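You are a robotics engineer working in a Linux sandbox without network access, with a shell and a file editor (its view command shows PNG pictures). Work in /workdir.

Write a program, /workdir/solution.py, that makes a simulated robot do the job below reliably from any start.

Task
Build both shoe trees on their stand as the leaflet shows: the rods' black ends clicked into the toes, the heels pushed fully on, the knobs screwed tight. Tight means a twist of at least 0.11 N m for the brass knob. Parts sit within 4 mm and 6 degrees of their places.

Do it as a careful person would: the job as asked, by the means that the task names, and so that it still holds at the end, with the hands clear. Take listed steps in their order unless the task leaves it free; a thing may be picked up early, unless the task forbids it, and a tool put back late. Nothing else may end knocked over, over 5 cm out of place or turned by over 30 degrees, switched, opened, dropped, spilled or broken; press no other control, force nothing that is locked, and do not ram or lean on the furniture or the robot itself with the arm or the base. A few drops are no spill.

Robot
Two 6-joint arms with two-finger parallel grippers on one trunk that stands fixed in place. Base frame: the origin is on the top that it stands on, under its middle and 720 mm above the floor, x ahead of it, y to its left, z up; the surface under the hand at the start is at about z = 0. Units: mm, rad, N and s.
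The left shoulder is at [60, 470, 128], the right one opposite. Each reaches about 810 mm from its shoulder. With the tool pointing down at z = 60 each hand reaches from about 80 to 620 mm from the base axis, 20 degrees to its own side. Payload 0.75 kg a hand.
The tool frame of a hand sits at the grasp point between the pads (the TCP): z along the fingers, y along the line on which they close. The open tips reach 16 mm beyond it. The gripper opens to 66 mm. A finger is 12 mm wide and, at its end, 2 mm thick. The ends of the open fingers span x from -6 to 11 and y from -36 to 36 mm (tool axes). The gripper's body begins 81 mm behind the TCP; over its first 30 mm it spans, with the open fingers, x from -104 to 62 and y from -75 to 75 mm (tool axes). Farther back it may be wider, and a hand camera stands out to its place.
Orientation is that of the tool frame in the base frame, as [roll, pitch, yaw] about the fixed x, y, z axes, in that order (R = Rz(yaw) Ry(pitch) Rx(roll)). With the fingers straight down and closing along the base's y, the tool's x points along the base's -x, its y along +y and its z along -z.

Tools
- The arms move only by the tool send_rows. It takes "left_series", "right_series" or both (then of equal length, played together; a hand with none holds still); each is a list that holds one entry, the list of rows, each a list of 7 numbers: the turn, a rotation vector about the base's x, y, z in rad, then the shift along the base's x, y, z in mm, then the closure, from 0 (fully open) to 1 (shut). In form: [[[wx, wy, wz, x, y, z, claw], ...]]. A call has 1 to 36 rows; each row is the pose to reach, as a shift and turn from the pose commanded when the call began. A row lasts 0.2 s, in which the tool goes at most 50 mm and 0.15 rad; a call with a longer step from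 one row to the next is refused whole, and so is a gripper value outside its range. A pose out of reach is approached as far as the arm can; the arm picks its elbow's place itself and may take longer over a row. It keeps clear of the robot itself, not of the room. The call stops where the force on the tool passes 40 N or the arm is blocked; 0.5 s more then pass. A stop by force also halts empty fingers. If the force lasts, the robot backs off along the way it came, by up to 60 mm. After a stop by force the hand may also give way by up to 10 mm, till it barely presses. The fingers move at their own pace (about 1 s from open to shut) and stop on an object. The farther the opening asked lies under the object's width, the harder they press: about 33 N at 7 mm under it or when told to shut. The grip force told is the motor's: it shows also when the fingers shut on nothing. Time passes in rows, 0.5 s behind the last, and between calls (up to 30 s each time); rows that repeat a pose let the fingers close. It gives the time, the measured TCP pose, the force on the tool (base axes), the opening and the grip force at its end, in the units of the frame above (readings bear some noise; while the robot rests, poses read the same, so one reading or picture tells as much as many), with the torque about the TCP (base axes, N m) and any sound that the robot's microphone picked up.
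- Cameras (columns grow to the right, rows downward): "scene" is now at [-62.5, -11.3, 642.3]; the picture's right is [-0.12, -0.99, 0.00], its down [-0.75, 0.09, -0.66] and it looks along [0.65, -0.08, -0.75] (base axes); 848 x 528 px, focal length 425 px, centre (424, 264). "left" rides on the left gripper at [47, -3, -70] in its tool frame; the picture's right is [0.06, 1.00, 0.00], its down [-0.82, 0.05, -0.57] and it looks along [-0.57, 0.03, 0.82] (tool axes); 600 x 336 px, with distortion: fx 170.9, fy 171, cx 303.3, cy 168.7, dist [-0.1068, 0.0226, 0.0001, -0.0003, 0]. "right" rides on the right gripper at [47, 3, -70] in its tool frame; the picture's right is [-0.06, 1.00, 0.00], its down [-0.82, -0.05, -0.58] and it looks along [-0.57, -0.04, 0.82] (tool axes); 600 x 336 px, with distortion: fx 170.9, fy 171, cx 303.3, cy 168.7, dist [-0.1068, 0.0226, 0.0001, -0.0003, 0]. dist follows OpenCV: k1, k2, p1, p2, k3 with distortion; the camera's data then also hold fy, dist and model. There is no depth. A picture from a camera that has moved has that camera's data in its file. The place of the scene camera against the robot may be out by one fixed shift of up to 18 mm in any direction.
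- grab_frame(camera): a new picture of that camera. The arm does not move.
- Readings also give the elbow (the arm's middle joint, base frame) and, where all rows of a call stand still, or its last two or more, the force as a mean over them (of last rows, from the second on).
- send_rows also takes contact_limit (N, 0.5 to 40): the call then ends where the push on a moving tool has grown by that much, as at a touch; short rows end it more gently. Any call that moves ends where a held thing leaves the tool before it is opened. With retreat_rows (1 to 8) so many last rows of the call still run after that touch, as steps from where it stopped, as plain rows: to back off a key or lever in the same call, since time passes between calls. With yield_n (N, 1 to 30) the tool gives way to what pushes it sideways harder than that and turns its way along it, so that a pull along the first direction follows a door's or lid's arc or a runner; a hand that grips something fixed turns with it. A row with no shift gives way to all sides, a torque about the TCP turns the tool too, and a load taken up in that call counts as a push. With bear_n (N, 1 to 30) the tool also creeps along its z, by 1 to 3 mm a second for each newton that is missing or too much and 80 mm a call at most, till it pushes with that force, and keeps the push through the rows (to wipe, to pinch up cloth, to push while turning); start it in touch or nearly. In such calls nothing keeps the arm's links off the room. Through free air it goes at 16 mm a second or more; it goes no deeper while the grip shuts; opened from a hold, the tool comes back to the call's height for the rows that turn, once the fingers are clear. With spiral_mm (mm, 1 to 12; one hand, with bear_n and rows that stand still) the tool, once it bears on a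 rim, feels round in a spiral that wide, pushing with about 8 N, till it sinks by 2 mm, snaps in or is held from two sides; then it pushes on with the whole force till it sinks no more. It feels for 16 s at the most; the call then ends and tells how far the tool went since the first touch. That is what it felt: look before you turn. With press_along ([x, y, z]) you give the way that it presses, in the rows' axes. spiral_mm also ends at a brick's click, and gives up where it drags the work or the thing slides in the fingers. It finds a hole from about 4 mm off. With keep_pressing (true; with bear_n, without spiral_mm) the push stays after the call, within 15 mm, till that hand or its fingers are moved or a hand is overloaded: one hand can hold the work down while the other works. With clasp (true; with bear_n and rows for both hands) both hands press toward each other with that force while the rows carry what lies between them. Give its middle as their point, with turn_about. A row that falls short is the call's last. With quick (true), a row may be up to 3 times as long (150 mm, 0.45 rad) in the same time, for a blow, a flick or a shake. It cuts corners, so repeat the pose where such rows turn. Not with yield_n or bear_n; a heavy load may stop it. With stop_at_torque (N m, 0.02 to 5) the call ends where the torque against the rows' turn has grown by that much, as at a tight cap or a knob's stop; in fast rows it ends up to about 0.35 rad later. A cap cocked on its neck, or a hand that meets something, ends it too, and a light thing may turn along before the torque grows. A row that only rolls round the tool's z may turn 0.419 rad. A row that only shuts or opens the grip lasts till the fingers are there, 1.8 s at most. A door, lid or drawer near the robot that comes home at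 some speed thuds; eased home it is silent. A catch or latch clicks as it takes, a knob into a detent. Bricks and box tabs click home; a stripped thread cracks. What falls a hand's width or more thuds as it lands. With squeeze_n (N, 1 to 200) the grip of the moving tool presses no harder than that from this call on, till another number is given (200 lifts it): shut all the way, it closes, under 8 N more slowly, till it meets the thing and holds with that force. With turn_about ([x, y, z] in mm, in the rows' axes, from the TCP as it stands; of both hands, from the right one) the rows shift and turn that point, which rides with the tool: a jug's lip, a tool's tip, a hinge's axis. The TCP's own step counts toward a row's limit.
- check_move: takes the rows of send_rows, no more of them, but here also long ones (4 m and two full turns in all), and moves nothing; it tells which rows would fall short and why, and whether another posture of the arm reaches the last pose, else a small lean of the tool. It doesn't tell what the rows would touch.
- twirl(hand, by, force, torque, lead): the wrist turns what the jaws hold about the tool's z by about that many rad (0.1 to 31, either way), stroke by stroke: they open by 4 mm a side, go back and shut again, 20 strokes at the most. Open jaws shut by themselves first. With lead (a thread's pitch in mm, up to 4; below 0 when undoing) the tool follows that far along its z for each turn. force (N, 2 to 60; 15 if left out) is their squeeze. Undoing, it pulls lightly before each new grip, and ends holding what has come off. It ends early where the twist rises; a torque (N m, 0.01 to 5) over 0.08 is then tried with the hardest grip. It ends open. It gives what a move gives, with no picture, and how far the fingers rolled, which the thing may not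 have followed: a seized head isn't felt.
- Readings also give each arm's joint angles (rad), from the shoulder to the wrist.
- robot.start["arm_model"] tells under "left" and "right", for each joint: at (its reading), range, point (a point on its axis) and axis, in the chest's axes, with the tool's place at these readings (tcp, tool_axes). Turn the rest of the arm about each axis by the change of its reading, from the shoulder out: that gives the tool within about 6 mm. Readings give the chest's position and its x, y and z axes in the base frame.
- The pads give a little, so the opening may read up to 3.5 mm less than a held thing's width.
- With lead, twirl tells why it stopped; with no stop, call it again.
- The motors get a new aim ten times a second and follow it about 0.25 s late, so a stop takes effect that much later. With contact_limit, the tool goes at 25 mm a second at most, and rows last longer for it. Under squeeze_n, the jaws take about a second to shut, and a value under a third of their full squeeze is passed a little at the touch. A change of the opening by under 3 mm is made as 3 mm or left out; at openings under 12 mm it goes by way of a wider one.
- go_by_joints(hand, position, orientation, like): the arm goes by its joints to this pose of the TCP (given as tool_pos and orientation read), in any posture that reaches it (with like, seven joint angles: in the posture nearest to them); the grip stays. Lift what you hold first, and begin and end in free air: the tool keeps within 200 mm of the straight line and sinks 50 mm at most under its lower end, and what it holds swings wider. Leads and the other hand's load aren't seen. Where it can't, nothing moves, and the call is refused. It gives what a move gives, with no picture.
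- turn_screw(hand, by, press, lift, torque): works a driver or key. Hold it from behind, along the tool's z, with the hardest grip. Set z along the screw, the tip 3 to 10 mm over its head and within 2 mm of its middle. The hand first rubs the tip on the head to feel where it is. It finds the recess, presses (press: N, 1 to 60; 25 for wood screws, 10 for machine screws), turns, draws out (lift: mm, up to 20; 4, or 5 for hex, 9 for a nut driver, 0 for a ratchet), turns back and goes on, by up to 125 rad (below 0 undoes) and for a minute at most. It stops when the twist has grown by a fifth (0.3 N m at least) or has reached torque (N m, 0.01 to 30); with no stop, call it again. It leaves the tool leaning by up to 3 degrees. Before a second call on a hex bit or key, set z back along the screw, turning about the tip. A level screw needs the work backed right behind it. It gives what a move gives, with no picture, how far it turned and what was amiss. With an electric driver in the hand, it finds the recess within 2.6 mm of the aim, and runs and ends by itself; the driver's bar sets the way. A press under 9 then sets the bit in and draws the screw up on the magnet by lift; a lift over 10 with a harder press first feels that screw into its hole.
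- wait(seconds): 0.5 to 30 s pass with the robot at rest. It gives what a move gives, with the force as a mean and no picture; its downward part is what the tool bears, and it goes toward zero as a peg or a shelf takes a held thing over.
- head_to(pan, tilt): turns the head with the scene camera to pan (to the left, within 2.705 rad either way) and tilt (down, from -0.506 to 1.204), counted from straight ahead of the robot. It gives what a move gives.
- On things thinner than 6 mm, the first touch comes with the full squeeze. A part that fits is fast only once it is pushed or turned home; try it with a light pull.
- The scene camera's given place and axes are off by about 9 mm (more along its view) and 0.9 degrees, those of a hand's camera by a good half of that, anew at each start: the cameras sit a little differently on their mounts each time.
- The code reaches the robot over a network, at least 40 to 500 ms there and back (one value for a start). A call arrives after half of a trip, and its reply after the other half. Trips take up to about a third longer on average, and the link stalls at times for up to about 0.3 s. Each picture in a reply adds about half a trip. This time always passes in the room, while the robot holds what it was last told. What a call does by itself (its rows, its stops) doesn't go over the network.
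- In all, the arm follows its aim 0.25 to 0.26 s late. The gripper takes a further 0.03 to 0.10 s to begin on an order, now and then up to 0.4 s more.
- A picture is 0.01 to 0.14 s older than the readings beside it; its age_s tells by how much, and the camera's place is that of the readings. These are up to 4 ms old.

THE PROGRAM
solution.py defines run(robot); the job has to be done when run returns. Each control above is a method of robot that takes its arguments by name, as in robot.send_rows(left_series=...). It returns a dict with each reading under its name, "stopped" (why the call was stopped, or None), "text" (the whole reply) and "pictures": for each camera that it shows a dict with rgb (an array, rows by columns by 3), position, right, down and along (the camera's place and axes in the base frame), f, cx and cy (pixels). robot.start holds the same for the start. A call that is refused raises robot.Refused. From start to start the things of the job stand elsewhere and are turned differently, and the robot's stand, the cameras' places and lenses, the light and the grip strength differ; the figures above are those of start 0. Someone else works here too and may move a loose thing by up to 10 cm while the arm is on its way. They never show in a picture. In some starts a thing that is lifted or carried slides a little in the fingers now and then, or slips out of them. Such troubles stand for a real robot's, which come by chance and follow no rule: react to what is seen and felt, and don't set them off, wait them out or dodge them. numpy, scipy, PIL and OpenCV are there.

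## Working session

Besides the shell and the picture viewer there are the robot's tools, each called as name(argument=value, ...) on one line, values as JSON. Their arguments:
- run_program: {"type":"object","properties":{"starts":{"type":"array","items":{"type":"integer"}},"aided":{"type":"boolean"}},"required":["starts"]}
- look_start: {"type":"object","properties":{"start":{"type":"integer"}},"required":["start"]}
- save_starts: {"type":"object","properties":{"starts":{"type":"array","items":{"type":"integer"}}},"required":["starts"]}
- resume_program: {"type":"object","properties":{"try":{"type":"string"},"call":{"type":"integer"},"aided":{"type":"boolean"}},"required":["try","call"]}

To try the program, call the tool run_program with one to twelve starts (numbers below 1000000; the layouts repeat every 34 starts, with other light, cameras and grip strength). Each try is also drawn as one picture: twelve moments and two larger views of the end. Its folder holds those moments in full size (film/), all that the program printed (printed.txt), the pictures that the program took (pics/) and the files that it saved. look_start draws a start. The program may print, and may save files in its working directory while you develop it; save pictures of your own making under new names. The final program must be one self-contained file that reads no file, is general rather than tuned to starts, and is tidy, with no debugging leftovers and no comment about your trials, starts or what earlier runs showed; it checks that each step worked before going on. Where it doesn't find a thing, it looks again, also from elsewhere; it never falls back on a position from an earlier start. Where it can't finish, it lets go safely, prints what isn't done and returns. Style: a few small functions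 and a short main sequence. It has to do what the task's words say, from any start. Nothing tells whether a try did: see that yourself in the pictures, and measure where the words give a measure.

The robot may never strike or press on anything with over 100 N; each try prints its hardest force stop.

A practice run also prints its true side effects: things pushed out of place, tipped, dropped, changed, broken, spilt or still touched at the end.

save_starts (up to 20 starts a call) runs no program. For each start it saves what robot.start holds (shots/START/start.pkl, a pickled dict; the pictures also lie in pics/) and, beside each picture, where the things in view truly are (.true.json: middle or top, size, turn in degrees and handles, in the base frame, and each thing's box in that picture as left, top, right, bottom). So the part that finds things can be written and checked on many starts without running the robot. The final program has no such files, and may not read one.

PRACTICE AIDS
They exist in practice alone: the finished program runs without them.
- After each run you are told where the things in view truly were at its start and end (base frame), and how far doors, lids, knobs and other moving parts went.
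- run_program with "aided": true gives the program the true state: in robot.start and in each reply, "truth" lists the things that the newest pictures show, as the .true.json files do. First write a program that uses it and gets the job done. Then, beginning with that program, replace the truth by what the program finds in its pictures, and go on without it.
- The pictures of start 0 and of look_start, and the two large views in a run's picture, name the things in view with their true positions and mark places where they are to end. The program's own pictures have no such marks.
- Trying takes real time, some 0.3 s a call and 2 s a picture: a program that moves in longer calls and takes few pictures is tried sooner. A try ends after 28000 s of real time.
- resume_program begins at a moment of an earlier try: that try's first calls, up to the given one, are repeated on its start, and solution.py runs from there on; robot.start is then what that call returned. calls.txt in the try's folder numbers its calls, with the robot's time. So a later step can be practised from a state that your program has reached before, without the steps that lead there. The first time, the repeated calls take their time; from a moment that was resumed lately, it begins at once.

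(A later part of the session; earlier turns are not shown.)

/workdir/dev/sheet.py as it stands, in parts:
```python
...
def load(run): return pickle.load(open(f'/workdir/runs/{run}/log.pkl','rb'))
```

```bash
cd /workdir; grep -n "CHECKPOINT" runs/009_start0/log.txt; awk '/CHECKPOINT cal/{f=1} f' runs/009_start0/log.txt | cut -c1-420 | head -130
```

```text
75:48 154s CHECKPOINT cal call 48
156:118 294s CHECKPOINT toes call 118
336:278 603s CHECKPOINT rods call 278
48 154s CHECKPOINT cal call 48
48 154s > seat_toe  50
48 154s  > find  left Toe [50 200 0]
49 154s   sightings pic23 Toe -> [<53.8 200.6 9.0 | h-0.0 z(0.0 0.0 +)> <-37.7 -513.6 0.0 | h-0.0 z(0.0 0.0 +)> <-126.6 -502.1 0.0 | h-0.0 z(0.0 0.0 +)> <-61.2 200.0 9.0 | h-0.0 z(0.0 0.0 +)>]
49 154s   > examine  left Toe <53.8 200.6 9.0 | h-0.0 z(0.0 0.0 +)>
50 158s    move left <13.8 275.6 125.0 | h-38.1 z(0.0 -0.0 -)> -> True err [ 1.3 -0.3  3.8 -0.3 -0.7 -0.1] F [ 0.5 -0.5  5.8] gap 66.10
51 158s    sightings pic24 Toe -> [<-59.7 199.9 9.0 | h-0.0 z(0.0 0.0 +)> <55.3 202.7 9.0 | h-0.0 z(0.0 0.0 +)>]
51 158s     fit_part pic24 Toe <61.7 200.5 9.4 | h4.0 z(0.0 -0.0 +)> arr -> Fit(0.94 n101 <61.6 200.5 9.8 | h4.0 z(0.0 -0.1 +)> [-0.1  0.   0.4  0.   0.  -0. ])
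51 158s    recognise pic24 Toe <55.3 202.7 9.0 | h-0.0 z(0.0 0.0 +)> -> Fit(0.99 n102 <61.7 200.5 9.4 | h4.0 z(0.0 -0.0 +)> [ 0.6 -0.3  0.4  0.   0.  -0.1])
51 158s   examine -> Fit(0.99 n102 <61.7 200.5 9.4 | h4.0 z(0.0 -0.0 +)> [ 0.6 -0.3  0.4  0.   0.  -0.1])
51 158s  find -> Fit(0.99 n102 <61.7 200.5 9.4 | h4.0 z(0.0 -0.0 +)> [ 0.6 -0.3  0.4  0.   0.  -0.1])
51 158s  > grip  left Toe Fit(0.99 n102 <61.7 200.5 9.4 | h4.0 z(0.0 -0.0 +)> [ 0.6 -0.3  0.4  0.   0.  -0.1]) <59.8 227.0 39.5 | h-86.0 z(1.4 -19.9 -)> 63
52 161s   set_gap left 66 ->  gap 66.10 N 0.00
53 168s   move left <58.5 245.8 110.0 | h-86.0 z(1.4 -19.9 -)> -> True err [-1.9  2.9 -3.1  0.4  0.5  0.3] F [ 2.7 -1.3  5.5] gap 66.10
54 169s   move left <58.5 245.8 91.2 | h-86.0 z(1.4 -19.9 -)> -> True err [-1.5  0.3  0.3  0.1  0.3 -0.1] F [ 3.8 -0.6  6.9] gap 66.10
55 169s   fit_part pic25 Toe <61.7 200.5 9.4 | h4.0 z(0.0 -0.0 +)> arr -> Fit(0.89 n72 <62.3 201.5 10.0 | h5.0 z(-0.0 0.0 +)> [-0.2  1.   0.6 -0.  -0.   1. ])
56 172s   move left <59.4 235.5 60.8 | h-85.0 z(1.7 -19.9 -)> -> True err [-1.1 -0.4 -1.1  0.3  0.1 -0.3] F [ 4.3 -0.2  6.6] gap 66.10
58 174s   settle left <59.4 235.5 60.8 | h-85.0 z(1.7 -19.9 -)> 1 -> True err [-0.2  0.5 -0.4  0.1  0.4  0.1] F [-4.6  3.3 -3.5] gap 66.10
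59 174s   fit_part pic26 Toe <62.3 201.5 10.0 | h5.0 z(-0.0 0.0 +)> arr -> Fit(0.89 n67 <62.1 203.1 10.5 | h5.0 z(-0.0 0.0 +)> [-0.3  1.6  0.4 -0.   0.   0. ])
60 177s   move left <59.7 229.6 40.5 | h-85.0 z(1.7 -19.9 -)> -> True err [-0.2 -1.   0.4 -0.3 -0.1  0. ] F [ 3.8 -2.1  6.6] gap 66.10
61 178s   settle left <59.7 229.6 40.5 | h-85.0 z(1.7 -19.9 -)> 1 -> True err [-0.1 -0.  -0.4  0.  -0.3 -0.1] F [ 3.6 -2.2 -1.2] gap 66.10
63 180s   set_gap left 0 ->  gap 62.60 N 32.80
64 180s  grip -> <-14.6 -0.2 37.2 | h-90.1 z(-20.0 0.2 -)>
65 183s  move left <60.0 229.7 95.5 | h-85.1 z(1.9 -19.9 -)> -> True err [-0.8  0.1 -3.7  0.2  0.3  0.1] F [ -1.7   1.2 -11.6] gap 62.60
66 183s  fit_part pic29 Toe <-14.6 -0.2 37.2 | h-90.1 z(-20.0 0.2 -)> arr <59.3 229.6 92.3 | h-85.0 z(1.7 -19.8 -)> -> Fit(0.96 n55 <-15.2 0.1 38.0 | h-90.2 z(-21.4 0.6 -)> [-1.5  0.4 -0.2  0.3  1.4 -0.2])
67 187s  move left <52.6 42.5 92.6 | h-90.1 z(0.2 -20.0 -)> -> True err [-0.4  1.3 -2.3  0.3 -0.1  0.2] F [-16.4  18.3  -4.5] gap 62.60
68 189s  move left <52.6 42.5 65.6 | h-90.1 z(0.2 -20.0 -)> -> True err [ 1.8  0.7 -0.8  0.4 -0.3 -0.1] F [ 3.7 -4.8  5.3] gap 62.60
76 199s  settle left <52.6 42.5 65.6 | h-90.1 z(0.2 -20.0 -)> 0.70 -> False err [ 0.4  0.2 -0.8  0.2  0.  -0.1] F [ 10.9 -11.6   2.4] gap 62.60
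77 199s  fit_part pic30 Toe <-14.6 -0.2 37.2 | h-90.1 z(-20.0 0.2 -)> arr <53.2 42.7 64.8 | h-90.1 z(0.1 -19.8 -)> -> Fit(0.86 n50 <-15.8 0.3 38.2 | h-90.2 z(-21.4 0.4 -)> [-2.   0.5  0.   0.1  1.3 -0.2])
78 202s     # send_rows {'bear_n': 6, 'press_along': [-0.0001275908560815647, -0.0025953354462914316, -0.9999966239715485]}    {}
78 202s  press left [0 0 -1] 6 ->  <54.3 42.0 62.8 | h-90.0 z(0.6 -20.7 -)> F [ 11.  -12.2  10.6] gap 62.60
78 202s  toe at <54.4 15.2 33.1 | h0.0 z(-0.4 0.7 +)>
79 213s     # send_rows {'bear_n': 10, 'press_along': [-0.0001275908560815647, -0.0025953354462914316, -0.9999966239715485], 'spiral_mm': 5} STOP stopped in row 8 (left hand): it sank and bears again, or is held from two sides; the commanded pose is now the measured one the left tool went since the first touch: [-0.1, 0.0, -7.6] / stopped in row 8 (left hand): it sank and bears again, or is held from two sides; the c
79 213s  press left [0 0 -1] 10 ->  <54.2 41.9 55.4 | h-90.2 z(1.5 -22.0 -)> F [ 0.4  0.3 -0.8] gap 62.90
79 213s  toe at <54.8 14.4 26.3 | h-0.2 z(-1.5 1.9 +)>
80 213s  fit_part pic31 Toe <-14.6 -0.2 37.2 | h-90.1 z(-20.0 0.2 -)> arr <54.6 41.8 55.4 | h-90.2 z(1.5 -22.1 -)> -> Fit(0.84 n46 <-14.3 0.5 37.0 | h-90.6 z(-23.7 0.0 -)> [-2.   0.3 -2.7 -0.4  3.7 -0.3])
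81 214s  set_gap left 66 ->  gap 66.10 N 0.10
82 216s  move left <52.5 64.3 111.0 | h-90.2 z(1.5 -22.0 -)> -> True err [-0.7  1.  -3.9  0.3  0.3  0.1] F [ -3.6   1.8 -10.1] gap 66.10
83 216s  fit_part pic32 Toe <50.0 16.0 26.6 | h-0.0 z(0.0 0.0 +)> arr -> Fit(0.94 n77 <54.6 13.6 26.1 | h-0.3 z(0.2 -1.2 +)> [ 4.9 -2.8  0.5  1.2  0.2 -0.3])
83 216s seat_toe -> None
83 216s > seat_toe  -50
83 216s  > find  left Toe [-50 200 0]
84 216s   sightings pic33 Toe -> [<-41.1 -510.1 0.0 | h-0.0 z(0.0 0.0 +)> <-128.8 -500.2 0.0 | h-0.0 z(0.0 0.0 +)> <-61.8 199.4 9.0 | h-0.0 z(0.0 0.0 +)>]
84 216s   > examine  left Toe <-61.8 199.4 9.0 | h-0.0 z(0.0 0.0 +)>
85 223s    move left <-95.0 282.3 125.0 | h-50.7 z(0.0 -0.0 -)> -> True err [ 1.2 -1.9  4.7  0.3 -0.6 -0.3] F [10.9 -9.6  0.4] gap 66.10
86 223s    sightings pic34 Toe -> [<-53.5 199.2 9.0 | h-0.0 z(0.0 0.0 +)>]
86 223s     fit_part pic34 Toe <-56.6 197.0 9.4 | h-6.3 z(0.0 -0.0 +)> arr -> Fit(0.96 n103 <-56.8 197.1 9.8 | h-6.3 z(0.0 -0.1 +)> [-0.1  0.1  0.5  0.1  0.   0. ])
86 223s    recognise pic34 Toe <-53.5 199.2 9.0 | h-0.0 z(0.0 0.0 +)> -> Fit(1.00 n103 <-56.6 197.0 9.4 | h-6.3 z(0.0 -0.0 +)> [ 0.5 -0.4  0.4  0.   0.  -0.3])
86 223s   examine -> Fit(1.00 n103 <-56.6 197.0 9.4 | h-6.3 z(0.0 -0.0 +)> [ 0.5 -0.4  0.4  0.   0.  -0.3])
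86 223s  find -> Fit(1.00 n103 <-56.6 197.0 9.4 | h-6.3 z(0.0 -0.0 +)> [ 0.5 -0.4  0.4  0.   0.  -0.3])
86 223s  > grip  left Toe Fit(1.00 n103 <-56.6 197.0 9.4 | h-6.3 z(0.0 -0.0 +)> [ 0.5 -0.4  0.4  0.   0.  -0.3]) <-53.7 223.5 39.5 | h-96.3 z(-2.2 -19.9 -)> 63
87 225s   set_gap left 66 ->  gap 66.10 N 0.10
88 232s   move left <-51.6 242.2 110.0 | h-96.3 z(-2.2 -19.9 -)> -> True err [ 0.4  0.4  1.1 -0.3  0.4  0.4] F [ 3.  -1.4  7. ] gap 66.10
89 234s   move left <-51.6 242.2 91.2 | h-96.3 z(-2.2 -19.9 -)> -> True err [-0.8 -0.4 -0.  -0.4  0.1 -0.3] F [ 2.  -0.2  5.9] gap 66.10
90 234s   fit_part pic35 Toe <-56.6 197.0 9.4 | h-6.3 z(0.0 -0.0 +)> arr -> Fit(0.90 n72 <-55.6 198.1 10.2 | h-5.2 z(0.0 0.0 +)> [ 0.1  1.1  0.7 -0.   0.   1.1])
91 237s   move left <-52.5 232.1 60.9 | h-95.2 z(-1.8 -19.9 -)> -> True err [-0.4 -0.6  1.2  0.1  0.1 -0.2] F [ 4.2 -1.6  8.1] gap 66.10
92 238s   settle left <-52.5 232.1 60.9 | h-95.2 z(-1.8 -19.9 -)> 1 -> True err [ 0.2  0.7 -0.1 -0.1  0.1  0.2] F [ 7.7 -6.4  2.3] gap 66.10
93 238s   fit_part pic36 Toe <-55.6 198.1 10.2 | h-5.2 z(0.0 0.0 +)> arr -> Fit(0.97 n73 <-55.4 199.8 10.3 | h-5.1 z(0.0 -0.1 +)> [ 0.1  1.7  0.2  0.1 -0.   0.1])
94 240s   move left <-53.1 226.3 40.4 | h-95.1 z(-1.7 -19.8 -)> -> True err [-1.   0.3  0.7  0.1 -0.  -0.4] F [ 3.6 -1.2  7.3] gap 66.10
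95 242s   settle left <-53.1 226.3 40.4 | h-95.1 z(-1.7 -19.8 -)> 1 -> True err [-0.1  0.3  0.2 -0.2 -0.4 -0.1] F [ 7.4 -6.9  1.2] gap 66.10
97 244s   set_gap left 0 ->  gap 62.60 N 32.50
98 244s  grip -> <-14.5 -0.0 37.5 | h-90.1 z(-20.2 0.5 -)>
99 247s  move left <-53.0 226.4 95.5 | h-94.8 z(-1.3 -20.1 -)> -> True err [-1.6  1.4 -2.4  0.2  0.2 -0.2] F [ -1.1   1.2 -11.5] gap 62.60
100 247s  fit_part pic39 Toe <-14.5 -0.0 37.5 | h-90.1 z(-20.2 0.5 -)> arr <-54.4 227.8 93.4 | h-94.9 z(-1.4 -20.1 -)> -> Fit(0.95 n54 <-15.4 0.2 38.0 | h-90.1 z(-21.6 0.5 -)> [-1.7  0.2 -0.3  0.   1.4 -0. ])
101 251s  move left <-50.2 39.0 92.8 | h-90.1 z(0.4 -20.2 -)> -> True err [ 0.1  1.4 -4.   0.6 -0.2 -0.1] F [-9.5 17.2 -3.1] gap 62.60
102 253s  move left <-50.2 39.0 65.8 | h-90.1 z(0.4 -20.2 -)> -> True err [ 2.6  0.5  0.3  0.  -0.2  0.2] F [ 2.8 -4.4  5.7] gap 62.60
109 262s  settle left <-50.2 39.0 65.8 | h-90.1 z(0.4 -20.2 -)> 0.70 -> True err [ 0.2  0.2 -0.2  0.   0.2  0.2] F [-5.9 11.1 -2.3] gap 62.60
110 262s  fit_part pic40 Toe <-14.5 -0.0 37.5 | h-90.1 z(-20.2 0.5 -)> arr <-50.0 38.7 66.3 | h-89.9 z(0.3 -20.4 -)> -> Fit(0.81 n47 <-15.5 -0.0 37.9 | h-89.9 z(-20.9 0.7 -)> [-1.4  0.3 -0.1  0.3  0.7  0.1])
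111 265s     # send_rows {'bear_n': 6, 'press_along': [-0.0001275908560815647, -0.0025953354462914316, -0.9999966239715485]}    {}
111 265s  press left [0 0 -1] 6 ->  <-46.3 31.9 62.5 | h-90.3 z(1.3 -22.4 -)> F [ 4.7 -3.8 11.9] gap 62.60
111 265s  toe at <-45.7 4.3 33.4 | h-0.2 z(-1.0 2.2 +)>
112 282s     # send_rows {'bear_n': 10, 'press_along': [-0.0001275908560815647, -0.0025953354462914316, -0.9999966239715485], 'spiral_mm': 5}   the left tool went since the first touch: [0.9, -1.5, -3.3] {'the left tool went since the first touch': [0.9, -1.5, -3.3]}
112 282s  press left [0 0 -1] 10 ->  <-45.5 30.5 59.1 | h-85.6 z(4.3 -22.8 -)> F [ 19.3 -10.4  13.2] gap 62.90
112 282s  toe at <-42.0 2.7 30.4 | h4.3 z(-2.6 2.7 +)>
113 282s  fit_part pic41 Toe <-14.5 -0.0 37.5 | h-90.1 z(-20.2 0.5 -)> arr <-45.5 30.4 59.2 | h-85.6 z(4.4 -22.9 -)> -> Fit(0.86 n49 <-15.6 0.2 35.1 | h-89.6 z(-21.1 0.0 -)> [-1.7  0.5 -3.  -0.2  0.9  0.6])
114 284s  set_gap left 66 ->  gap 66.10 N 0.20
115 286s  move left <-55.1 53.5 111.6 | h-85.9 z(4.0 -22.6 -)> -> True err [-19.3   1.3 -17.    1.8   2.   -0.3] F [  6.5 -13.3  -3.7] gap 66.10
116 286s  fit_part pic42 Toe <-50.0 16.0 26.6 | h-0.0 z(0.0 0.0 +)> arr -> Fit(0.57 n46 <-60.1 8.3 25.8 | h-5.8 z(-0.3 2.8 +)> [-5.3 -7.1 -3.2 -2.8 -0.4 -5.8])
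116 286s seat_toe -> None
117 288s move left <-74.3 55.0 110.0 | h-86.3 z(1.9 -20.9 -)> -> True err [-2.8 -0.2 -0.1  0.1 -0.1 -0.4] F [-1.   3.  -9.7] gap 66.10
118 294s move left <-86.5 312.7 290.0 | h-41.2 z(0.0 -0.0 -)> -> True err [ 2.5 -4.1  2.  -0.1 -0.2  0.1] F [ -0.3  -1.5 -10.6] gap 66.10
118 294s CHECKPOINT toes call 118
118 294s > insert_rod  50 15
119 300s  move right <53.4 -31.5 110.0 | h90.0 z(0.0 15.0 -)> -> True err [-1.7 -1.3 -3.3 -0.4  0.4  0.1] F [-12.1 -12.8  -1. ] gap 66.10
120 302s  move right <53.4 -31.5 80.8 | h90.0 z(0.0 15.0 -)> -> True err [ 0.3 -1.4 -1.1 -0.3  0.5 -0. ] F [1.8 3.  6.7] gap 66.10
121 302s  fit_part pic43 Toe <50.0 16.0 26.6 | h-0.0 z(0.0 0.0 +)> arr -> Fit(0.21 n24 <49.8 19.2 26.9 | h0.0 z(-0.3 0.5 +)> [-0.4  3.4 -0.1 -0.5 -0.3  0. ])
121 302s  > find  right Rod [50 -200 0]
122 302s   sightings pic44 Rod -> [<26.6 -203.0 23.0 | h3.0 z(0.0 0.0 +)> <-74.0 -204.0 23.0 | h-0.0 z(0.0 0.0 +)> <76.3 -206.0 23.0 | h3.0 z(0.0 0.0 +)> <-24.0 -206.0 23.0 | h-0.0 z(0.0 0.0 +)> <83.1 -591.1 23.0 | h-84.0 z(0.0 0.0 +)>]
122 302s   > examine  right Rod <26.6 -203.0 23.0 | h3.0 z(0.0 0.0 +)>
123 308s    move right <54.3 -31.6 110.0 | h90.0 z(-0.5 14.8 -)> -> True err [ 0.2 -0.1 -0.8 -0.3 -0.  -0.3] F [ 1.5  0.  -8.8] gap 66.10
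124 314s    move right <51.9 -253.3 118.7 | h3.0 z(0.0 0.0 -)> -> True err [-0.6  1.9  1.2 -1.1  0.1  0.5] F [13.5  8.7 -0.8] gap 66.10
125 314s    sightings pic45 Rod -> [<19.7 -206.0 23.0 | h-3.0 z(0.0 0.0 +)>]
125 314s     fit_part pic45 Rod <19.2 -205.4 22.9 | h1.1 z(-0.0 -0.0 +)> arr -> Fit(0.88 n78 <19.3 -205.4 22.7 | h1.1 z(-0.0 -0.0 +)> [ 0.  -0.  -0.1  0.  -0.  -0. ])
125 314s    recognise pic45 Rod <19.7 -206.0 23.0 | h-3.0 z(0.0 0.0 +)> -> Fit(0.92 n78 <19.2 -205.4 22.9 | h1.1 z(-0.0 -0.0 +)> [-0.7 -0.1 -0.1  0.  -0.  -0.6])
125 314s   examine -> Fit(0.92 n78 <19.2 -205.4 22.9 | h1.1 z(-0.0 -0.0 +)> [-0.7 -0.1 -0.1  0.  -0.  -0.6])
125 314s  find -> Fit(0.92 n78 <19.2 -205.4 22.9 | h1.1 z(-0.0 -0.0 +)> [-0.7 -0.1 -0.1  0.  -0.  -0.6])
125 314s  > grip  right Rod Fit(0.92 n78 <19.2 -205.4 22.9 | h1.1 z(-0.0 -0.0 +)> [-0.7 -0.1 -0.1  0.  -0.  -0.6]) <20.1 -249.4 29.9 | h91.1 z(0.0 0.0 -)> 10 28
126 317s   set_gap right 28 ->  gap 28.10 N 0.10
127 323s   move right <20.1 -249.4 110.0 | h91.1 z(0.0 0.0 -)> -> True err [-0.1  1.4  0.1  0.7  0.9  0.1] F [14.2  8.7  0.3] gap 28.10
128 324s   move right <20.1 -249.4 84.9 | h91.1 z(0.0 0.0 -)> -> True err [ 0.4 -1.6  1.5  0.   0.1 -0. ] F [2.1 1.  6.3] gap 28.10
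129 324s   fit_part pic46 Rod <19.2 -205.4 22.9 | h1.1 z(-0.0 -0.0 +)> arr -> Fit(0.73 n61 <19.9 -205.5 22.9 | h0.8 z(0.0 -0.0 +)> [ 0.4 -0.1 -0.   0.   0.  -0.2])
130 328s   move right <20.5 -249.5 51.9 | h90.8 z(-0.0 0.0 -)> -> True err [ 0.  -0.5  1.6  0.1 -0.1  0.2] F [2.1 1.4 6.4] gap 28.10
132 330s   settle right <20.5 -249.5 51.9 | h90.8 z(-0.0 0.0 -)> 1 -> True err [-0.4 -0.5  0.2  0.1 -0.1 -0.2] F [-0.4 -0.4 -1.8] gap 28.10
133 330s   fit_part pic47 Rod <19.9 -205.5 22.9 | h0.8 z(0.0 -0.0 +)> arr -> Fit(0.58 n46 <19.9 -205.8 22.9 | h1.3 z(0.0 -0.1 +)> [ 0.4 -0.3 -0.   0.   0.   0.5])
134 333s   move right <20.9 -249.8 29.9 | h91.3 z(-0.0 0.1 -)> -> True err [ 0.   0.7  1.6 -0.1 -0.2 -0.1] F [2.1 1.7 5.8] gap 28.10
135 334s   settle right <20.9 -249.8 29.9 | h91.3 z(-0.0 0.1 -)> 1 -> True err [-0.4  0.3 -0.7  0.3 -0.4  0.1] F [5.4 4.4 0.9] gap 28.10
137 336s   set_gap right 0 ->  gap 6.70 N 33.00
138 336s  grip -> <-42.3 0.1 6.2 | h90.0 z(-0.3 -0.2 -)>
139 338s  move right <20.4 -248.4 72.8 | h91.5 z(0.2 0.4 -)> -> True err [ 0.3 -0.5 -0.3 -0.1  0.2 -0.1] F [-0.1 -0.1 -9.3] gap 6.70
140 338s  fit_part pic50 Rod <-42.3 0.1 6.2 | h90.0 z(-0.3 -0.2 -)> arr <21.0 -248.0 72.3 | h91.4 z(-0.1 0.3 -)> -> Fit(0.73 n36 <-42.4 -0.1 3.9 | h90.0 z(1.9 -0.2 -)> [-0.1 -0.3 -0.5 -0.  -2.2 -0.1])
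141 342s  move right <64.7 -72.7 71.9 | h90.1 z(0.5 -0.2 -)> -> True err [ 0.7 -1.6 -2.2  0.  -0.2  0.1] F [-15.  -16.   -2.8] gap 6.70
142 345s  move right <64.8 -60.9 53.8 | h90.1 z(0.5 -0.2 -)> -> True err [ 1.7  0.7 -2.3 -0.2  0.2  0.3] F [-13.7 -14.9   0.4] gap 6.70
143 345s  fit_part pic51 Rod <-42.3 0.1 6.2 | h90.0 z(-0.3 -0.2 -)> arr <66.9 -58.7 51.5 | h90.3 z(0.2 -0.3 -)> -> Fit(0.73 n36 <-42.4 -0.0 4.0 | h89.7 z(1.3 -0.2 -)> [-0.1 -0.4 -1.   0.  -1.6 -0.3])
151 355s  settle right <64.4 -45.9 52.7 | h89.8 z(0.5 -1.8 -)> 0.50 -> False err [ 1.4 -1.1  0.8 -0.3  0.2 -0.5] F [ -8.8 -18.   -5.1] gap 6.40
152 355s  fit_part pic52 Rod <-42.4 -0.0 4.0 | h89.7 z(1.3 -0.2 -)> arr <66.5 -45.7 53.4 | h89.4 z(0.2 -2.0 -)> -> Fit(0.65 n34 <-41.7 1.2 -0.6 | h88.5 z(7.1 -0.2 -)> [ 0.4  0.3 -0.2  0.1 -5.8 -1.2])
152 355s  rod at <2.3 -22.9 0.6 | h-0.4 z(0.3 0.2 +)>
153 364s     # send_rows {'bear_n': 20, 'press_along': [0.017305856749486283, 0.9998257857111489, -0.006993250263678689], 'spiral_mm': 4}   the right tool went since the first touch: [7.8, 61.0, 5.1] {'the right tool went since the first touch': [7.8, 61.0, 5.1]}
153 364s  press right [-0.  1. -0.] 20 ->  <76.8 19.0 69.1 | h86.7 z(2.1 0.1 -)> F [ 4.9 -8.   5.2] gap 6.70
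153 364s  rod at <14.9 41.8 18.3 | h-3.1 z(-1.7 -1.9 +)>
154 364s  fit_part pic53 Rod <-42.4 -0.0 4.0 | h89.7 z(1.3 -0.2 -)> arr <73.7 16.5 67.8 | h86.3 z(1.9 0.2 -)> -> Fit(0.66 n35 <-41.3 0.0 -3.0 | h89.9 z(8.1 -0.4 -)> [ 0.7  0.2 -1.8 -0.2 -6.8  0.2])
154 364s  rod at <11.8 38.0 24.1 | h-3.5 z(-1.8 -8.8 +)>
155 367s  set_gap right 22 ->  gap 21.50 N 0.10
156 369s  move right <58.0 31.8 113.5 | h89.9 z(0.7 0.3 -)> -> True err [-24.8   0.5 -12.4  -0.3   1.6   3.2] F [-0.6 -2.2 -4. ] gap 21.50
157 369s  fit_part pic54 Rod <64.7 19.4 47.2 | h0.0 z(-0.3 0.5 +)> arr -> Fit(0.35 n22 <71.6 24.7 47.9 | h-1.9 z(0.0 0.2 +)> [ 5.5  5.3  0.5  0.3  0.3 -1.9])
157 369s insert_rod -> None
157 369s > insert_rod  50 -15
158 374s  move right <53.4 -31.5 110.0 | h90.0 z(0.0 15.0 -)> -> True err [-2.5  3.1 -7.4 -0.5  0.5  0. ] F [16.4 18.   1.2] gap 21.50
159 376s  move right <53.4 -31.5 80.8 | h90.0 z(0.0 15.0 -)> -> True err [-2.2  0.5 -1.2  0.   0.1  0.3] F [1.2 2.6 6.5] gap 21.50
160 376s  fit_part pic55 Toe <50.0 16.0 26.6 | h-0.0 z(0.0 0.0 +)> arr -> Fit(0.04 n2 <47.7 19.0 27.1 | h-0.4 z(-0.1 0.2 +)> [-2.   3.   0.4 -0.2 -0.1 -0.4])
160 376s  > find  right Rod [50 -200 0]
```

View /workdir/runs/009_start6/film.png

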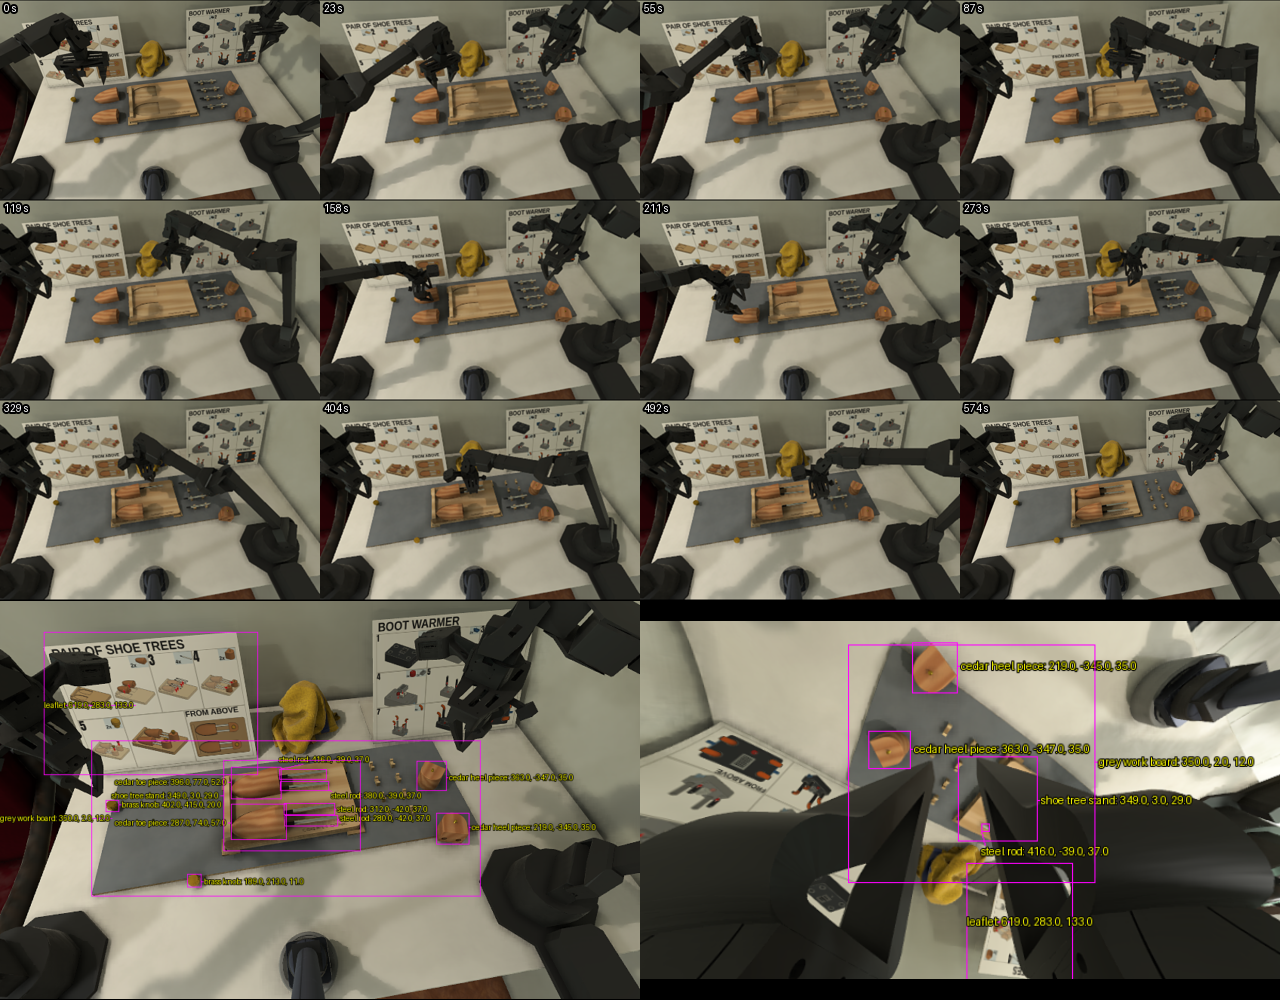

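```bash
cd /workdir; for s in 6 5; do echo == $s; awk '/CHECKPOINT cal/{f=1} f' runs/009_start$s/log.txt | grep -E "#|press|toe at|rod at|settle|seat_toe|insert_rod|CHECK" | grep -v "settle.* 1 ->" | sed -E "s/'press_along': \[[^]]*\]//" | cut -c1-330; done
```

```text
== 6
48 138s CHECKPOINT cal call 48
48 138s > seat_toe  50
75 175s  settle left <52.6 43.2 65.4 | h-90.0 z(0.5 -20.2 -)> 0.70 -> True err [ 0.5  0.3 -0.3 -0.2 -0.2  0.1] F [-2.9  3.  -3.3] gap 62.60
77 178s     # send_rows {'bear_n': 6, }    {}
77 178s  press left [0 0 -1] 6 ->  <54.6 40.6 62.8 | h-89.7 z(1.5 -21.8 -)> F [ 10.9 -14.1   9.7] gap 62.60
77 178s  toe at <55.1 12.6 33.7 | h0.2 z(-0.9 1.6 +)>
78 194s     # send_rows {'bear_n': 10, , 'spiral_mm': 5} STOP stopped in row 8 (left hand): it sank and bears again, or is held from two sides; the commanded pose is now the measured one the left tool went since the first touch: [-0.6, 2.2, -9.3] / stopped in row 8 (left hand): it sank and bears again, or is held from two sides;
78 194s  press left [0 0 -1] 10 ->  <54.3 42.7 53.6 | h-89.1 z(2.5 -23.7 -)> F [-10.1  13.2  -5.1] gap 62.60
78 194s  toe at <55.5 13.8 25.5 | h0.8 z(-1.9 3.5 +)>
82 197s seat_toe -> None
82 197s > seat_toe  -50
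107 235s  settle left <-49.8 38.9 65.9 | h-89.8 z(0.2 -20.3 -)> 0.70 -> False err [-0.5 -0.1 -0.3  0.1  0.3  0.4] F [-1.2  0.8 -4.3] gap 62.20
109 237s     # send_rows {'bear_n': 6, }    {}
109 237s  press left [0 0 -1] 6 ->  <-49.6 34.6 63.9 | h-89.1 z(0.5 -22.2 -)> F [ 3.9 -6.4  9.2] gap 62.20
109 237s  toe at <-49.5 7.2 34.5 | h0.7 z(-0.1 1.9 +)>
110 254s     # send_rows {'bear_n': 10, , 'spiral_mm': 5}   the left tool went since the first touch: [2.3, -6.5, -4.4] {'the left tool went since the first touch': [2.3, -6.5, -4.4]}
110 254s  press left [0 0 -1] 10 ->  <-47.6 27.7 59.7 | h-86.7 z(4.7 -24.3 -)> F [11.3 -5.3 16. ] gap 62.60
110 254s  toe at <-44.5 -0.8 31.5 | h2.8 z(-3.7 4.0 +)>
114 258s seat_toe -> None
116 266s CHECKPOINT toes call 116
116 266s > insert_rod  50 15
148 320s  settle right <71.0 -46.4 51.8 | h88.9 z(-0.1 -8.1 -)> 0.50 -> False err [ 1.1 -1.7 -0.2 -0.3 -0.1 -0.4] F [-10.1 -19.   -2.9] gap 6.60
149 320s  rod at <2.3 -24.1 -0.3 | h-0.3 z(0.1 0.3 +)>
150 325s     # send_rows {'bear_n': 20, , 'spiral_mm': 4} STOP stopped in row 8 (right hand): the force on the tool passed its limit at 40 N (the readings are from after the stop); the commanded pose is now the measured one the right tool went since the first touch: [0.6, 74.6, -1.2] / stops so far: 1, the hardest at 40 N / stop
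150 325s  press right [-0.  1. -0.] 20 ->  <73.4 33.0 55.2 | h89.1 z(0.4 -7.6 -)> F [ 9.4 11.9  3.9] gap 6.60
150 325s  rod at <3.2 56.4 4.4 | h0.2 z(-0.5 -0.5 +)>
151 325s  rod at <3.1 54.0 8.5 | h0.5 z(-0.4 -7.3 +)>
152 327s     # send_rows {'squeeze_n': 200}   stops so far: 1, the hardest at 40 N {'stops so far': '1, the hardest at 40 N'}
153 329s     # send_rows {}   stops so far: 1, the hardest at 40 N {'stops so far': '1, the hardest at 40 N'}
154 329s insert_rod -> None
154 329s > insert_rod  50 -15
189 391s  settle right <32.7 -49.0 53.9 | h89.1 z(0.4 -1.6 -)> 0.50 -> False err [ 0.4 -0.   0.3  0.4 -0.4  0.3] F [3.4 4.6 0.9] gap 8.50
190 391s  rod at <1.2 -22.6 0.2 | h0.3 z(-0.2 -0.4 +)>
191 404s     # send_rows {'bear_n': 20, , 'spiral_mm': 4}   stops so far: 1, the hardest at 40 N {'stops so far': '1, the hardest at 40 N'}
191 404s  press right [0. 1. 0.] 20 ->  <34.8 31.1 56.7 | h89.8 z(1.1 -0.8 -)> F [ -9.4 -13.3  -0.7] gap 8.50
191 404s  rod at <0.5 57.2 3.4 | h0.7 z(-0.7 -0.7 +)>
192 404s  rod at <2.1 59.0 2.8 | h0.3 z(-0.6 -1.1 +)>
195 408s insert_rod -> None
195 408s > insert_rod  -50 15
230 472s  settle right <-33.1 -49.9 53.9 | h91.5 z(-0.1 -1.4 -)> 0.50 -> False err [-0.7  0.6  0.1  0.1 -0.   0.4] F [ 0.6 -0.5  0. ] gap 8.50
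231 472s  rod at <-0.1 -21.9 0.1 | h0.3 z(0.1 -0.2 +)>
232 484s     # send_rows {'bear_n': 20, , 'spiral_mm': 4}   stops so far: 1, the hardest at 40 N {'stops so far': '1, the hardest at 40 N'}
232 484s  press right [-0.  1. -0.] 20 ->  <-34.2 26.4 54.1 | h91.6 z(0.1 -1.6 -)> F [ -5.8 -14.4   0.3] gap 8.50
232 484s  rod at <0.5 53.3 0.2 | h0.1 z(-0.2 0.2 +)>
233 484s  rod at <-0.1 51.7 4.8 | h0.9 z(0.3 -8.9 +)>
236 488s insert_rod -> None
236 488s > insert_rod  -50 -15
272 552s  settle right <-66.3 -50.1 52.9 | h90.7 z(-0.1 -0.4 -)> 0.50 -> True err [-0.1 -0.2  0.1 -0.2 -0.1 -0.1] F [-3.4 -5.7 -1.6] gap 8.50
273 552s  rod at <0.7 -22.6 -0.2 | h-0.1 z(0.1 0.2 +)>
274 565s     # send_rows {'bear_n': 20, , 'spiral_mm': 4}   stops so far: 1, the hardest at 40 N {'stops so far': '1, the hardest at 40 N'}
274 565s  press right [-0.  1.  0.] 20 ->  <-64.9 28.5 55.4 | h90.4 z(0.2 -0.4 -)> F [ -5.5 -14.6  -0.3] gap 8.50
274 565s  rod at <2.2 55.6 2.3 | h-0.3 z(-0.3 0.1 +)>
275 565s  rod at <2.8 56.6 5.7 | h-0.3 z(-0.1 -0.5 +)>
278 569s insert_rod -> None
279 574s CHECKPOINT rods call 279
== 5
48 156s CHECKPOINT cal call 48
48 156s > seat_toe  50
68 191s  settle left <53.3 42.0 66.2 | h-90.0 z(-0.1 -20.0 -)> 0.70 -> True err [ 0.1 -0.3  0.3 -0.   0.4  0.1] F [-9.4  6.6 -6. ] gap 62.00
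70 194s     # send_rows {'bear_n': 6, }    {}
70 194s  press left [0 0 -1] 6 ->  <57.6 38.4 64.6 | h-89.7 z(0.7 -21.7 -)> F [ 3.3 -1.9 12.9] gap 61.80
70 194s  toe at <57.3 11.6 34.7 | h0.3 z(-0.8 1.6 +)>
71 212s     # send_rows {'bear_n': 10, , 'spiral_mm': 5}   the left tool went since the first touch: [-9.1, -3.9, -0.7] {'the left tool went since the first touch': [-9.1, -3.9, -0.7]}
71 212s  press left [0 0 -1] 10 ->  <48.5 34.5 64.0 | h-85.8 z(3.8 -22.7 -)> F [ 8.3 -4.8 10.6] gap 62.20
71 212s  toe at <51.0 7.2 34.7 | h4.2 z(-2.6 2.7 +)>
75 215s seat_toe -> None
75 215s > seat_toe  -50
102 264s  settle left <-50.3 38.6 65.8 | h-89.6 z(0.3 -20.3 -)> 0.70 -> False err [ 1.1  0.1  0.5  0.1 -0.1  0.3] F [-6.2  8.1 -3.7] gap 62.80
104 267s     # send_rows {'bear_n': 6, }    {}
104 267s  press left [0 0 -1] 6 ->  <-45.1 32.4 63.2 | h-89.1 z(1.6 -22.4 -)> F [ 3.  -2.9 12.5] gap 62.80
104 267s  toe at <-43.9 5.2 34.0 | h0.4 z(-1.2 2.1 +)>
105 283s     # send_rows {'bear_n': 10, , 'spiral_mm': 5} STOP stopped in row 8 (left hand): it sank and bears again, or is held from two sides; the commanded pose is now the measured one the left tool went since the first touch: [-4.8, 0.7, -6.9] / stopped in row 8 (left hand): it sank and bears again, or is held from two sides
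105 283s  press left [0 0 -1] 10 ->  <-49.7 33.3 56.6 | h-85.8 z(2.5 -22.5 -)> F [-6.1  8.6 -3.6] gap 62.80
105 283s  toe at <-47.2 6.1 27.5 | h3.8 z(-1.0 2.3 +)>
109 287s seat_toe -> None
110 295s CHECKPOINT toes call 110
110 295s > insert_rod  50 15
136 347s  settle right <58.9 -51.9 54.9 | h86.5 z(-0.2 -3.8 -)> 0.50 -> True err [-0.3  0.1 -0.  -0.2  0.2 -0.3] F [-20.2 -27.7  -4.3] gap 6.40
137 347s  rod at <-0.4 -24.0 -0.9 | h-0.2 z(0.2 0.4 +)>
138 360s     # send_rows {'bear_n': 20, , 'spiral_mm': 4}    {}
138 360s  press right [ 0.  1. -0.] 20 ->  <63.1 -33.2 52.8 | h87.1 z(-0.4 -4.5 -)> F [-1.  -4.8  3.6] gap 6.40
138 360s  rod at <2.9 -4.2 -2.5 | h0.6 z(0.2 0.8 +)>
139 360s  rod at <3.5 -5.8 -7.9 | h0.0 z(0.3 1.8 +)>
142 365s insert_rod -> None
142 365s > insert_rod  50 -15
170 419s  settle right <35.7 -48.9 56.4 | h88.6 z(0.5 -6.3 -)> 0.50 -> True err [-0.2 -0.3 -0.  -0.2 -0.2 -0. ] F [-18.9 -26.9  -3.5] gap 8.40
171 419s  rod at <-0.6 -24.7 -0.9 | h0.0 z(-0.2 0.3 +)>
172 422s     # send_rows {'bear_n': 20, , 'spiral_mm': 4} STOP stopped in row 6 (right hand): the force on the tool passed its limit at 40 N (the readings are from after the stop); the commanded pose is now the measured one stops so far: 1, the hardest at 40 N / stopped in row 6 (right hand): the force on the tool passed its lim
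172 422s  press right [-0.  1. -0.] 20 ->  <40.1 -41.9 49.0 | h88.7 z(0.2 -7.7 -)> F [18.6 29.3  3.9] gap 8.60
172 422s  rod at <4.3 -16.2 -8.4 | h0.1 z(0.3 1.3 +)>
173 422s  rod at <6.0 -18.0 -10.9 | h-1.4 z(0.3 1.5 +)>
174 424s     # send_rows {'squeeze_n': 200}   stops so far: 1, the hardest at 40 N {'stops so far': '1, the hardest at 40 N'}
175 427s     # send_rows {}   stops so far: 1, the hardest at 40 N {'stops so far': '1, the hardest at 40 N'}
176 427s insert_rod -> None
176 427s > insert_rod  -50 15
206 483s  settle right <-28.3 -53.3 54.7 | h90.7 z(0.2 -5.0 -)> 0.50 -> True err [-0.3 -0.1 -0.4 -0.2  0.2  0.1] F [-3.2 -7.  -3.8] gap 6.40
207 483s  rod at <-0.4 -24.4 -1.0 | h0.1 z(0.2 0.4 +)>
208 494s     # send_rows {'bear_n': 20, , 'spiral_mm': 4}   the right tool went since the first touch: [3.8, 54.1, -0.8] / stops so far: 1, the hardest at 40 N {'the right tool went since the first touch': [3.8, 54.1, -0.8], 'stops so far': '1, the hardest at 40 N'}
208 494s  press right [-0.  1. -0.] 20 ->  <-20.4 14.7 62.1 | h91.7 z(0.8 -5.4 -)> F [-0.3 -9.1  4.1] gap 6.40
208 494s  rod at <8.9 44.6 7.6 | h1.0 z(-0.5 0.3 +)>
209 494s  rod at <9.7 43.0 10.0 | h0.7 z(-0.6 -3.0 +)>
212 498s insert_rod -> None
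212 498s > insert_rod  -50 -15
229 557s      # send_rows {} STOP stopped in row 36 (right hand): the arm was blocked (upper arm on something outside); the commanded pose is now the measured one the right upper arm leant on something, up to 47 N / hardest press of base, trunk or arm so far: 47 N / stops so far: 2, the hardest at 40 N / stopped in row 36 (right
    insert_rod(bench, x, side)
  File "solution.py", line 959, in insert_rod
```

```bash
cd /workdir; python - <<'E'
import pickle
S=pickle.load(open('runs/009_start6/sends.pkl','rb'))
n=0
for s in S:
    if 'spiral_mm' in s['k'] or 'stopped' in s['text']:
        print(s['call'], [l for l in s['text'].split('\n') if not l.startswith(('left','right','chest','head','time'))]); n+=1
E
cat shots/6/pics/*scene.true.json | head -c 2500
```

```text
78 ['the left tool went since the first touch: [-0.6, 2.2, -9.3]', 'stopped in row 8 (left hand): it sank and bears again, or is held from two sides; the commanded pose is now the measured one']
110 ['the left tool went since the first touch: [2.3, -6.5, -4.4]']
150 ['the right tool went since the first touch: [0.6, 74.6, -1.2]', 'stops so far: 1, the hardest at 40 N', 'stopped in row 8 (right hand): the force on the tool passed its limit at 40 N (the readings are from after the stop); the commanded pose is now the measured one']
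191 ['stops so far: 1, the hardest at 40 N']
232 ['stops so far: 1, the hardest at 40 N']
274 ['stops so far: 1, the hardest at 40 N']
{"time_s": 0.0, "things": [{"name": "cedar toe piece", "centre": [288.0, 182.0, 35.0], "size": [66.0, 52.0, 115.0], "yaw": -5.0, "tilt": 90, "foot_top_z": [9.0, 61.0], "box": [243, 287, 317, 330]}, {"name": "cedar heel piece", "centre": [205.0, -418.0, 35.0], "size": [52.0, 52.0, 52.0], "yaw": -18.0, "tilt": 0, "foot_top_z": [9.0, 61.0], "box": [622, 282, 668, 324]}, {"name": "cedar toe piece", "centre": [402.0, 182.0, 35.0], "size": [66.0, 52.0, 115.0], "yaw": 5.0, "tilt": 90, "foot_top_z": [9.0, 61.0], "box": [249, 229, 317, 274]}, {"name": "cedar heel piece", "centre": [349.0, -424.0, 35.0], "size": [52.0, 52.0, 52.0], "yaw": 137.0, "tilt": 0, "foot_top_z": [9.0, 61.0], "box": [594, 213, 634, 253]}, {"name": "steel rod", "centre": [271.0, -317.0, 23.0], "size": [10.0, 10.0, 116.0], "yaw": 0.0, "tilt": 90, "foot_top_z": [17.0, 29.0], "box": [537, 272, 602, 286]}, {"name": "steel rod", "centre": [321.0, -317.0, 23.0], "size": [10.0, 10.0, 116.0], "yaw": 0.0, "tilt": 90, "foot_top_z": [17.0, 29.0], "box": [529, 250, 592, 262]}, {"name": "brass knob", "centre": [409.0, 337.0, 20.0], "size": [23.0, 23.0, 22.0], "yaw": -131.0, "tilt": 0, "foot_top_z": [9.0, 32.0], "box": [187, 255, 203, 270]}, {"name": "steel rod", "centre": [371.0, -317.0, 23.0], "size": [10.0, 10.0, 116.0], "yaw": 0.0, "tilt": 90, "foot_top_z": [17.0, 29.0], "box": [521, 229, 582, 241]}, {"name": "steel rod", "centre": [421.0, -317.0, 23.0], "size": [10.0, 10.0, 116.0], "yaw": 0.0, "tilt": 90, "foot_top_z": [17.0, 29.0], "box": [513, 210, 572, 221]}, {"name": "brass knob", "centre": [189.0, 213.0, 11.0], "size": [23.0, 23.0, 22.0], "yaw": 138.0, "tilt": 0, "foot_top_z": [0.0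, 23.0], "box": [248, 362, 266, 379]}, {"name": "leaflet", "centre": [619.0, -460.0, 133.0], "size": [420.0, 193.0, 265.0], "yaw": -90.0, "tilt": 0, "foot_top_z": [0.0, 265.0], "box": [475, 8, 708, 190]}, {"name": "shoe tree stand", "centre": [345.0, -75.0, 29.0], "size": [300.0, 200.0, 39.0], "yaw": -90.0, "tilt": 0, "foot_top_z": [9.0, 48.0], "box": [340, 209, 522, 325]}, {"name": "grey work board", "centre": [345.0, -75.0, 12.0], "size": [840.0, 290.0, 24.0], "yaw": -90.0, "tilt": 0, "foot_top_z": [0.0, 24.0], "box": [172, 186, 681, 379]}, {"name": "leaflet", "centre": [619.0, 283.0, 133.0], "size": [420.0, 193.0, 265.0], "yaw": -91.0, "tilt": 0, "foot_top_z": [0.0, 265.0], "box": [58, 41, 341, 231]}, {"name": "yellow football shirt", "centre": [627.0, -65.0, 35.0], "corners": [[729.0, -129.0, 8.0], [665.0, 20.0, 10.0
```

```bash
cd /workdir/dev; cat > k1.py <<'E'
import pickle, numpy as np
np.set_printoptions(precision=2, suppress=True, linewidth=200)
for st in (0,6,5):
  S=pickle.load(open(f'../runs/009_start{st}/sends.pkl','rb'))
  for arm in ('left','right'):
    rows=[]; seg=0
    for s in S:
        if s['arm']!=arm: continue
        if 'bear_n' in s['k'] or 'stopped' in s['text']: seg+=1; continue
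        J=s['J'].copy(); J[:3]/=1000
        tau=J.T@np.r_[s['F'],s['M']]
        rows.append((seg,s['call'],(s['aim']-s['q']-s['lag0'])*1000,tau,s['doubt'], s['lag0']*1000))
    e=np.array([r[2] for r in rows]); tau=np.array([r[3] for r in rows]); ok=np.array([r[4].max()<5 for r in rows])
    l0=np.array([r[5] for r in rows])
    print(st,arm,ok.sum())
    for j in range(6):
        A=np.c_[tau[ok,j],np.ones(ok.sum())]
        c=np.linalg.lstsq(A,e[ok,j],rcond=None)[0]
        print('  j',j,'mrad/Nm %.2f off %.2f  res %.2f  sd e %.2f  |tau| %.2f'%(*c,np.std(A@c-e[ok,j]),np.std(e[ok,j]),np.std(tau[ok,j])))
E
python k1.py
```

```text
0 left 51
  j 0 mrad/Nm -0.81 off -0.22  res 3.59  sd e 3.62  |tau| 0.63
  j 1 mrad/Nm -2.05 off 2.63  res 12.22  sd e 13.11  |tau| 2.32
  j 2 mrad/Nm -1.31 off 3.92  res 9.11  sd e 10.70  |tau| 4.28
  j 3 mrad/Nm 1.66 off 1.00  res 6.12  sd e 6.15  |tau| 0.35
  j 4 mrad/Nm 0.68 off -3.58  res 6.84  sd e 7.05  |tau| 2.48
  j 5 mrad/Nm 2.35 off -0.05  res 4.33  sd e 4.33  |tau| 0.05
0 right 107
  j 0 mrad/Nm -2.68 off -0.14  res 5.49  sd e 5.90  |tau| 0.81
  j 1 mrad/Nm -2.32 off 2.01  res 13.77  sd e 14.43  |tau| 1.86
  j 2 mrad/Nm -1.37 off 2.83  res 7.79  sd e 9.39  |tau| 3.82
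  j 3 mrad/Nm -2.35 off 0.15  res 6.57  sd e 6.62  |tau| 0.33
  j 4 mrad/Nm 0.73 off -3.35  res 7.68  sd e 7.87  |tau| 2.37
  j 5 mrad/Nm -6.43 off 0.42  res 5.90  sd e 5.90  |tau| 0.05
6 left 49
  j 0 mrad/Nm -2.74 off 0.21  res 4.61  sd e 4.85  |tau| 0.55
  j 1 mrad/Nm -1.86 off 3.93  res 12.79  sd e 13.49  |tau| 2.31
  j 2 mrad/Nm -1.15 off 2.97  res 8.52  sd e 9.69  |tau| 4.01
  j 3 mrad/Nm -1.50 off -0.14  res 6.60  sd e 6.61  |tau| 0.24
  j 4 mrad/Nm -0.04 off -3.51  res 6.78  sd e 6.78  |tau| 2.52
  j 5 mrad/Nm -5.36 off 0.58  res 4.98  sd e 4.99  |tau| 0.05
6 right 107
  j 0 mrad/Nm -2.36 off 0.39  res 3.91  sd e 4.20  |tau| 0.65
  j 1 mrad/Nm -1.43 off 1.76  res 13.44  sd e 13.76  |tau| 2.04
  j 2 mrad/Nm -1.97 off 3.56  res 6.72  sd e 10.72  |tau| 4.24
  j 3 mrad/Nm -3.63 off 0.48  res 5.37  sd e 5.46  |tau| 0.27
  j 4 mrad/Nm 1.71 off -4.51  res 8.14  sd e 9.00  |tau| 2.25
  j 5 mrad/Nm -11.37 off -0.31  res 5.09  sd e 5.11  |tau| 0.04
5 left 43
  j 0 mrad/Nm -2.01 off 0.67  res 3.86  sd e 4.00  |tau| 0.54
  j 1 mrad/Nm -2.26 off 3.81  res 10.70  sd e 11.71  |tau| 2.11
  j 2 mrad/Nm -1.09 off 2.66  res 7.58  sd e 8.72  |tau| 3.97
  j 3 mrad/Nm -0.77 off 0.52  res 6.03  sd e 6.03  |tau| 0.31
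  j 4 mrad/Nm 0.12 off -3.51  res 6.48  sd e 6.48  |tau| 2.29
  j 5 mrad/Nm -18.04 off -0.75  res 5.94  sd e 6.02  |tau| 0.06
5 right 76
  j 0 mrad/Nm -2.40 off -0.35  res 5.06  sd e 5.20  |tau| 0.49
  j 1 mrad/Nm -0.89 off 0.99  res 18.11  sd e 18.24  |tau| 2.44
  j 2 mrad/Nm -1.32 off 3.36  res 10.34  sd e 12.16  |tau| 4.83
  j 3 mrad/Nm 5.69 off 0.74  res 7.16  sd e 7.23  |tau| 0.18
  j 4 mrad/Nm 0.51 off -3.33  res 9.31  sd e 9.45  |tau| 3.27
  j 5 mrad/Nm 23.57 off 0.17  res 5.62  sd e 5.70  |tau| 0.04
```

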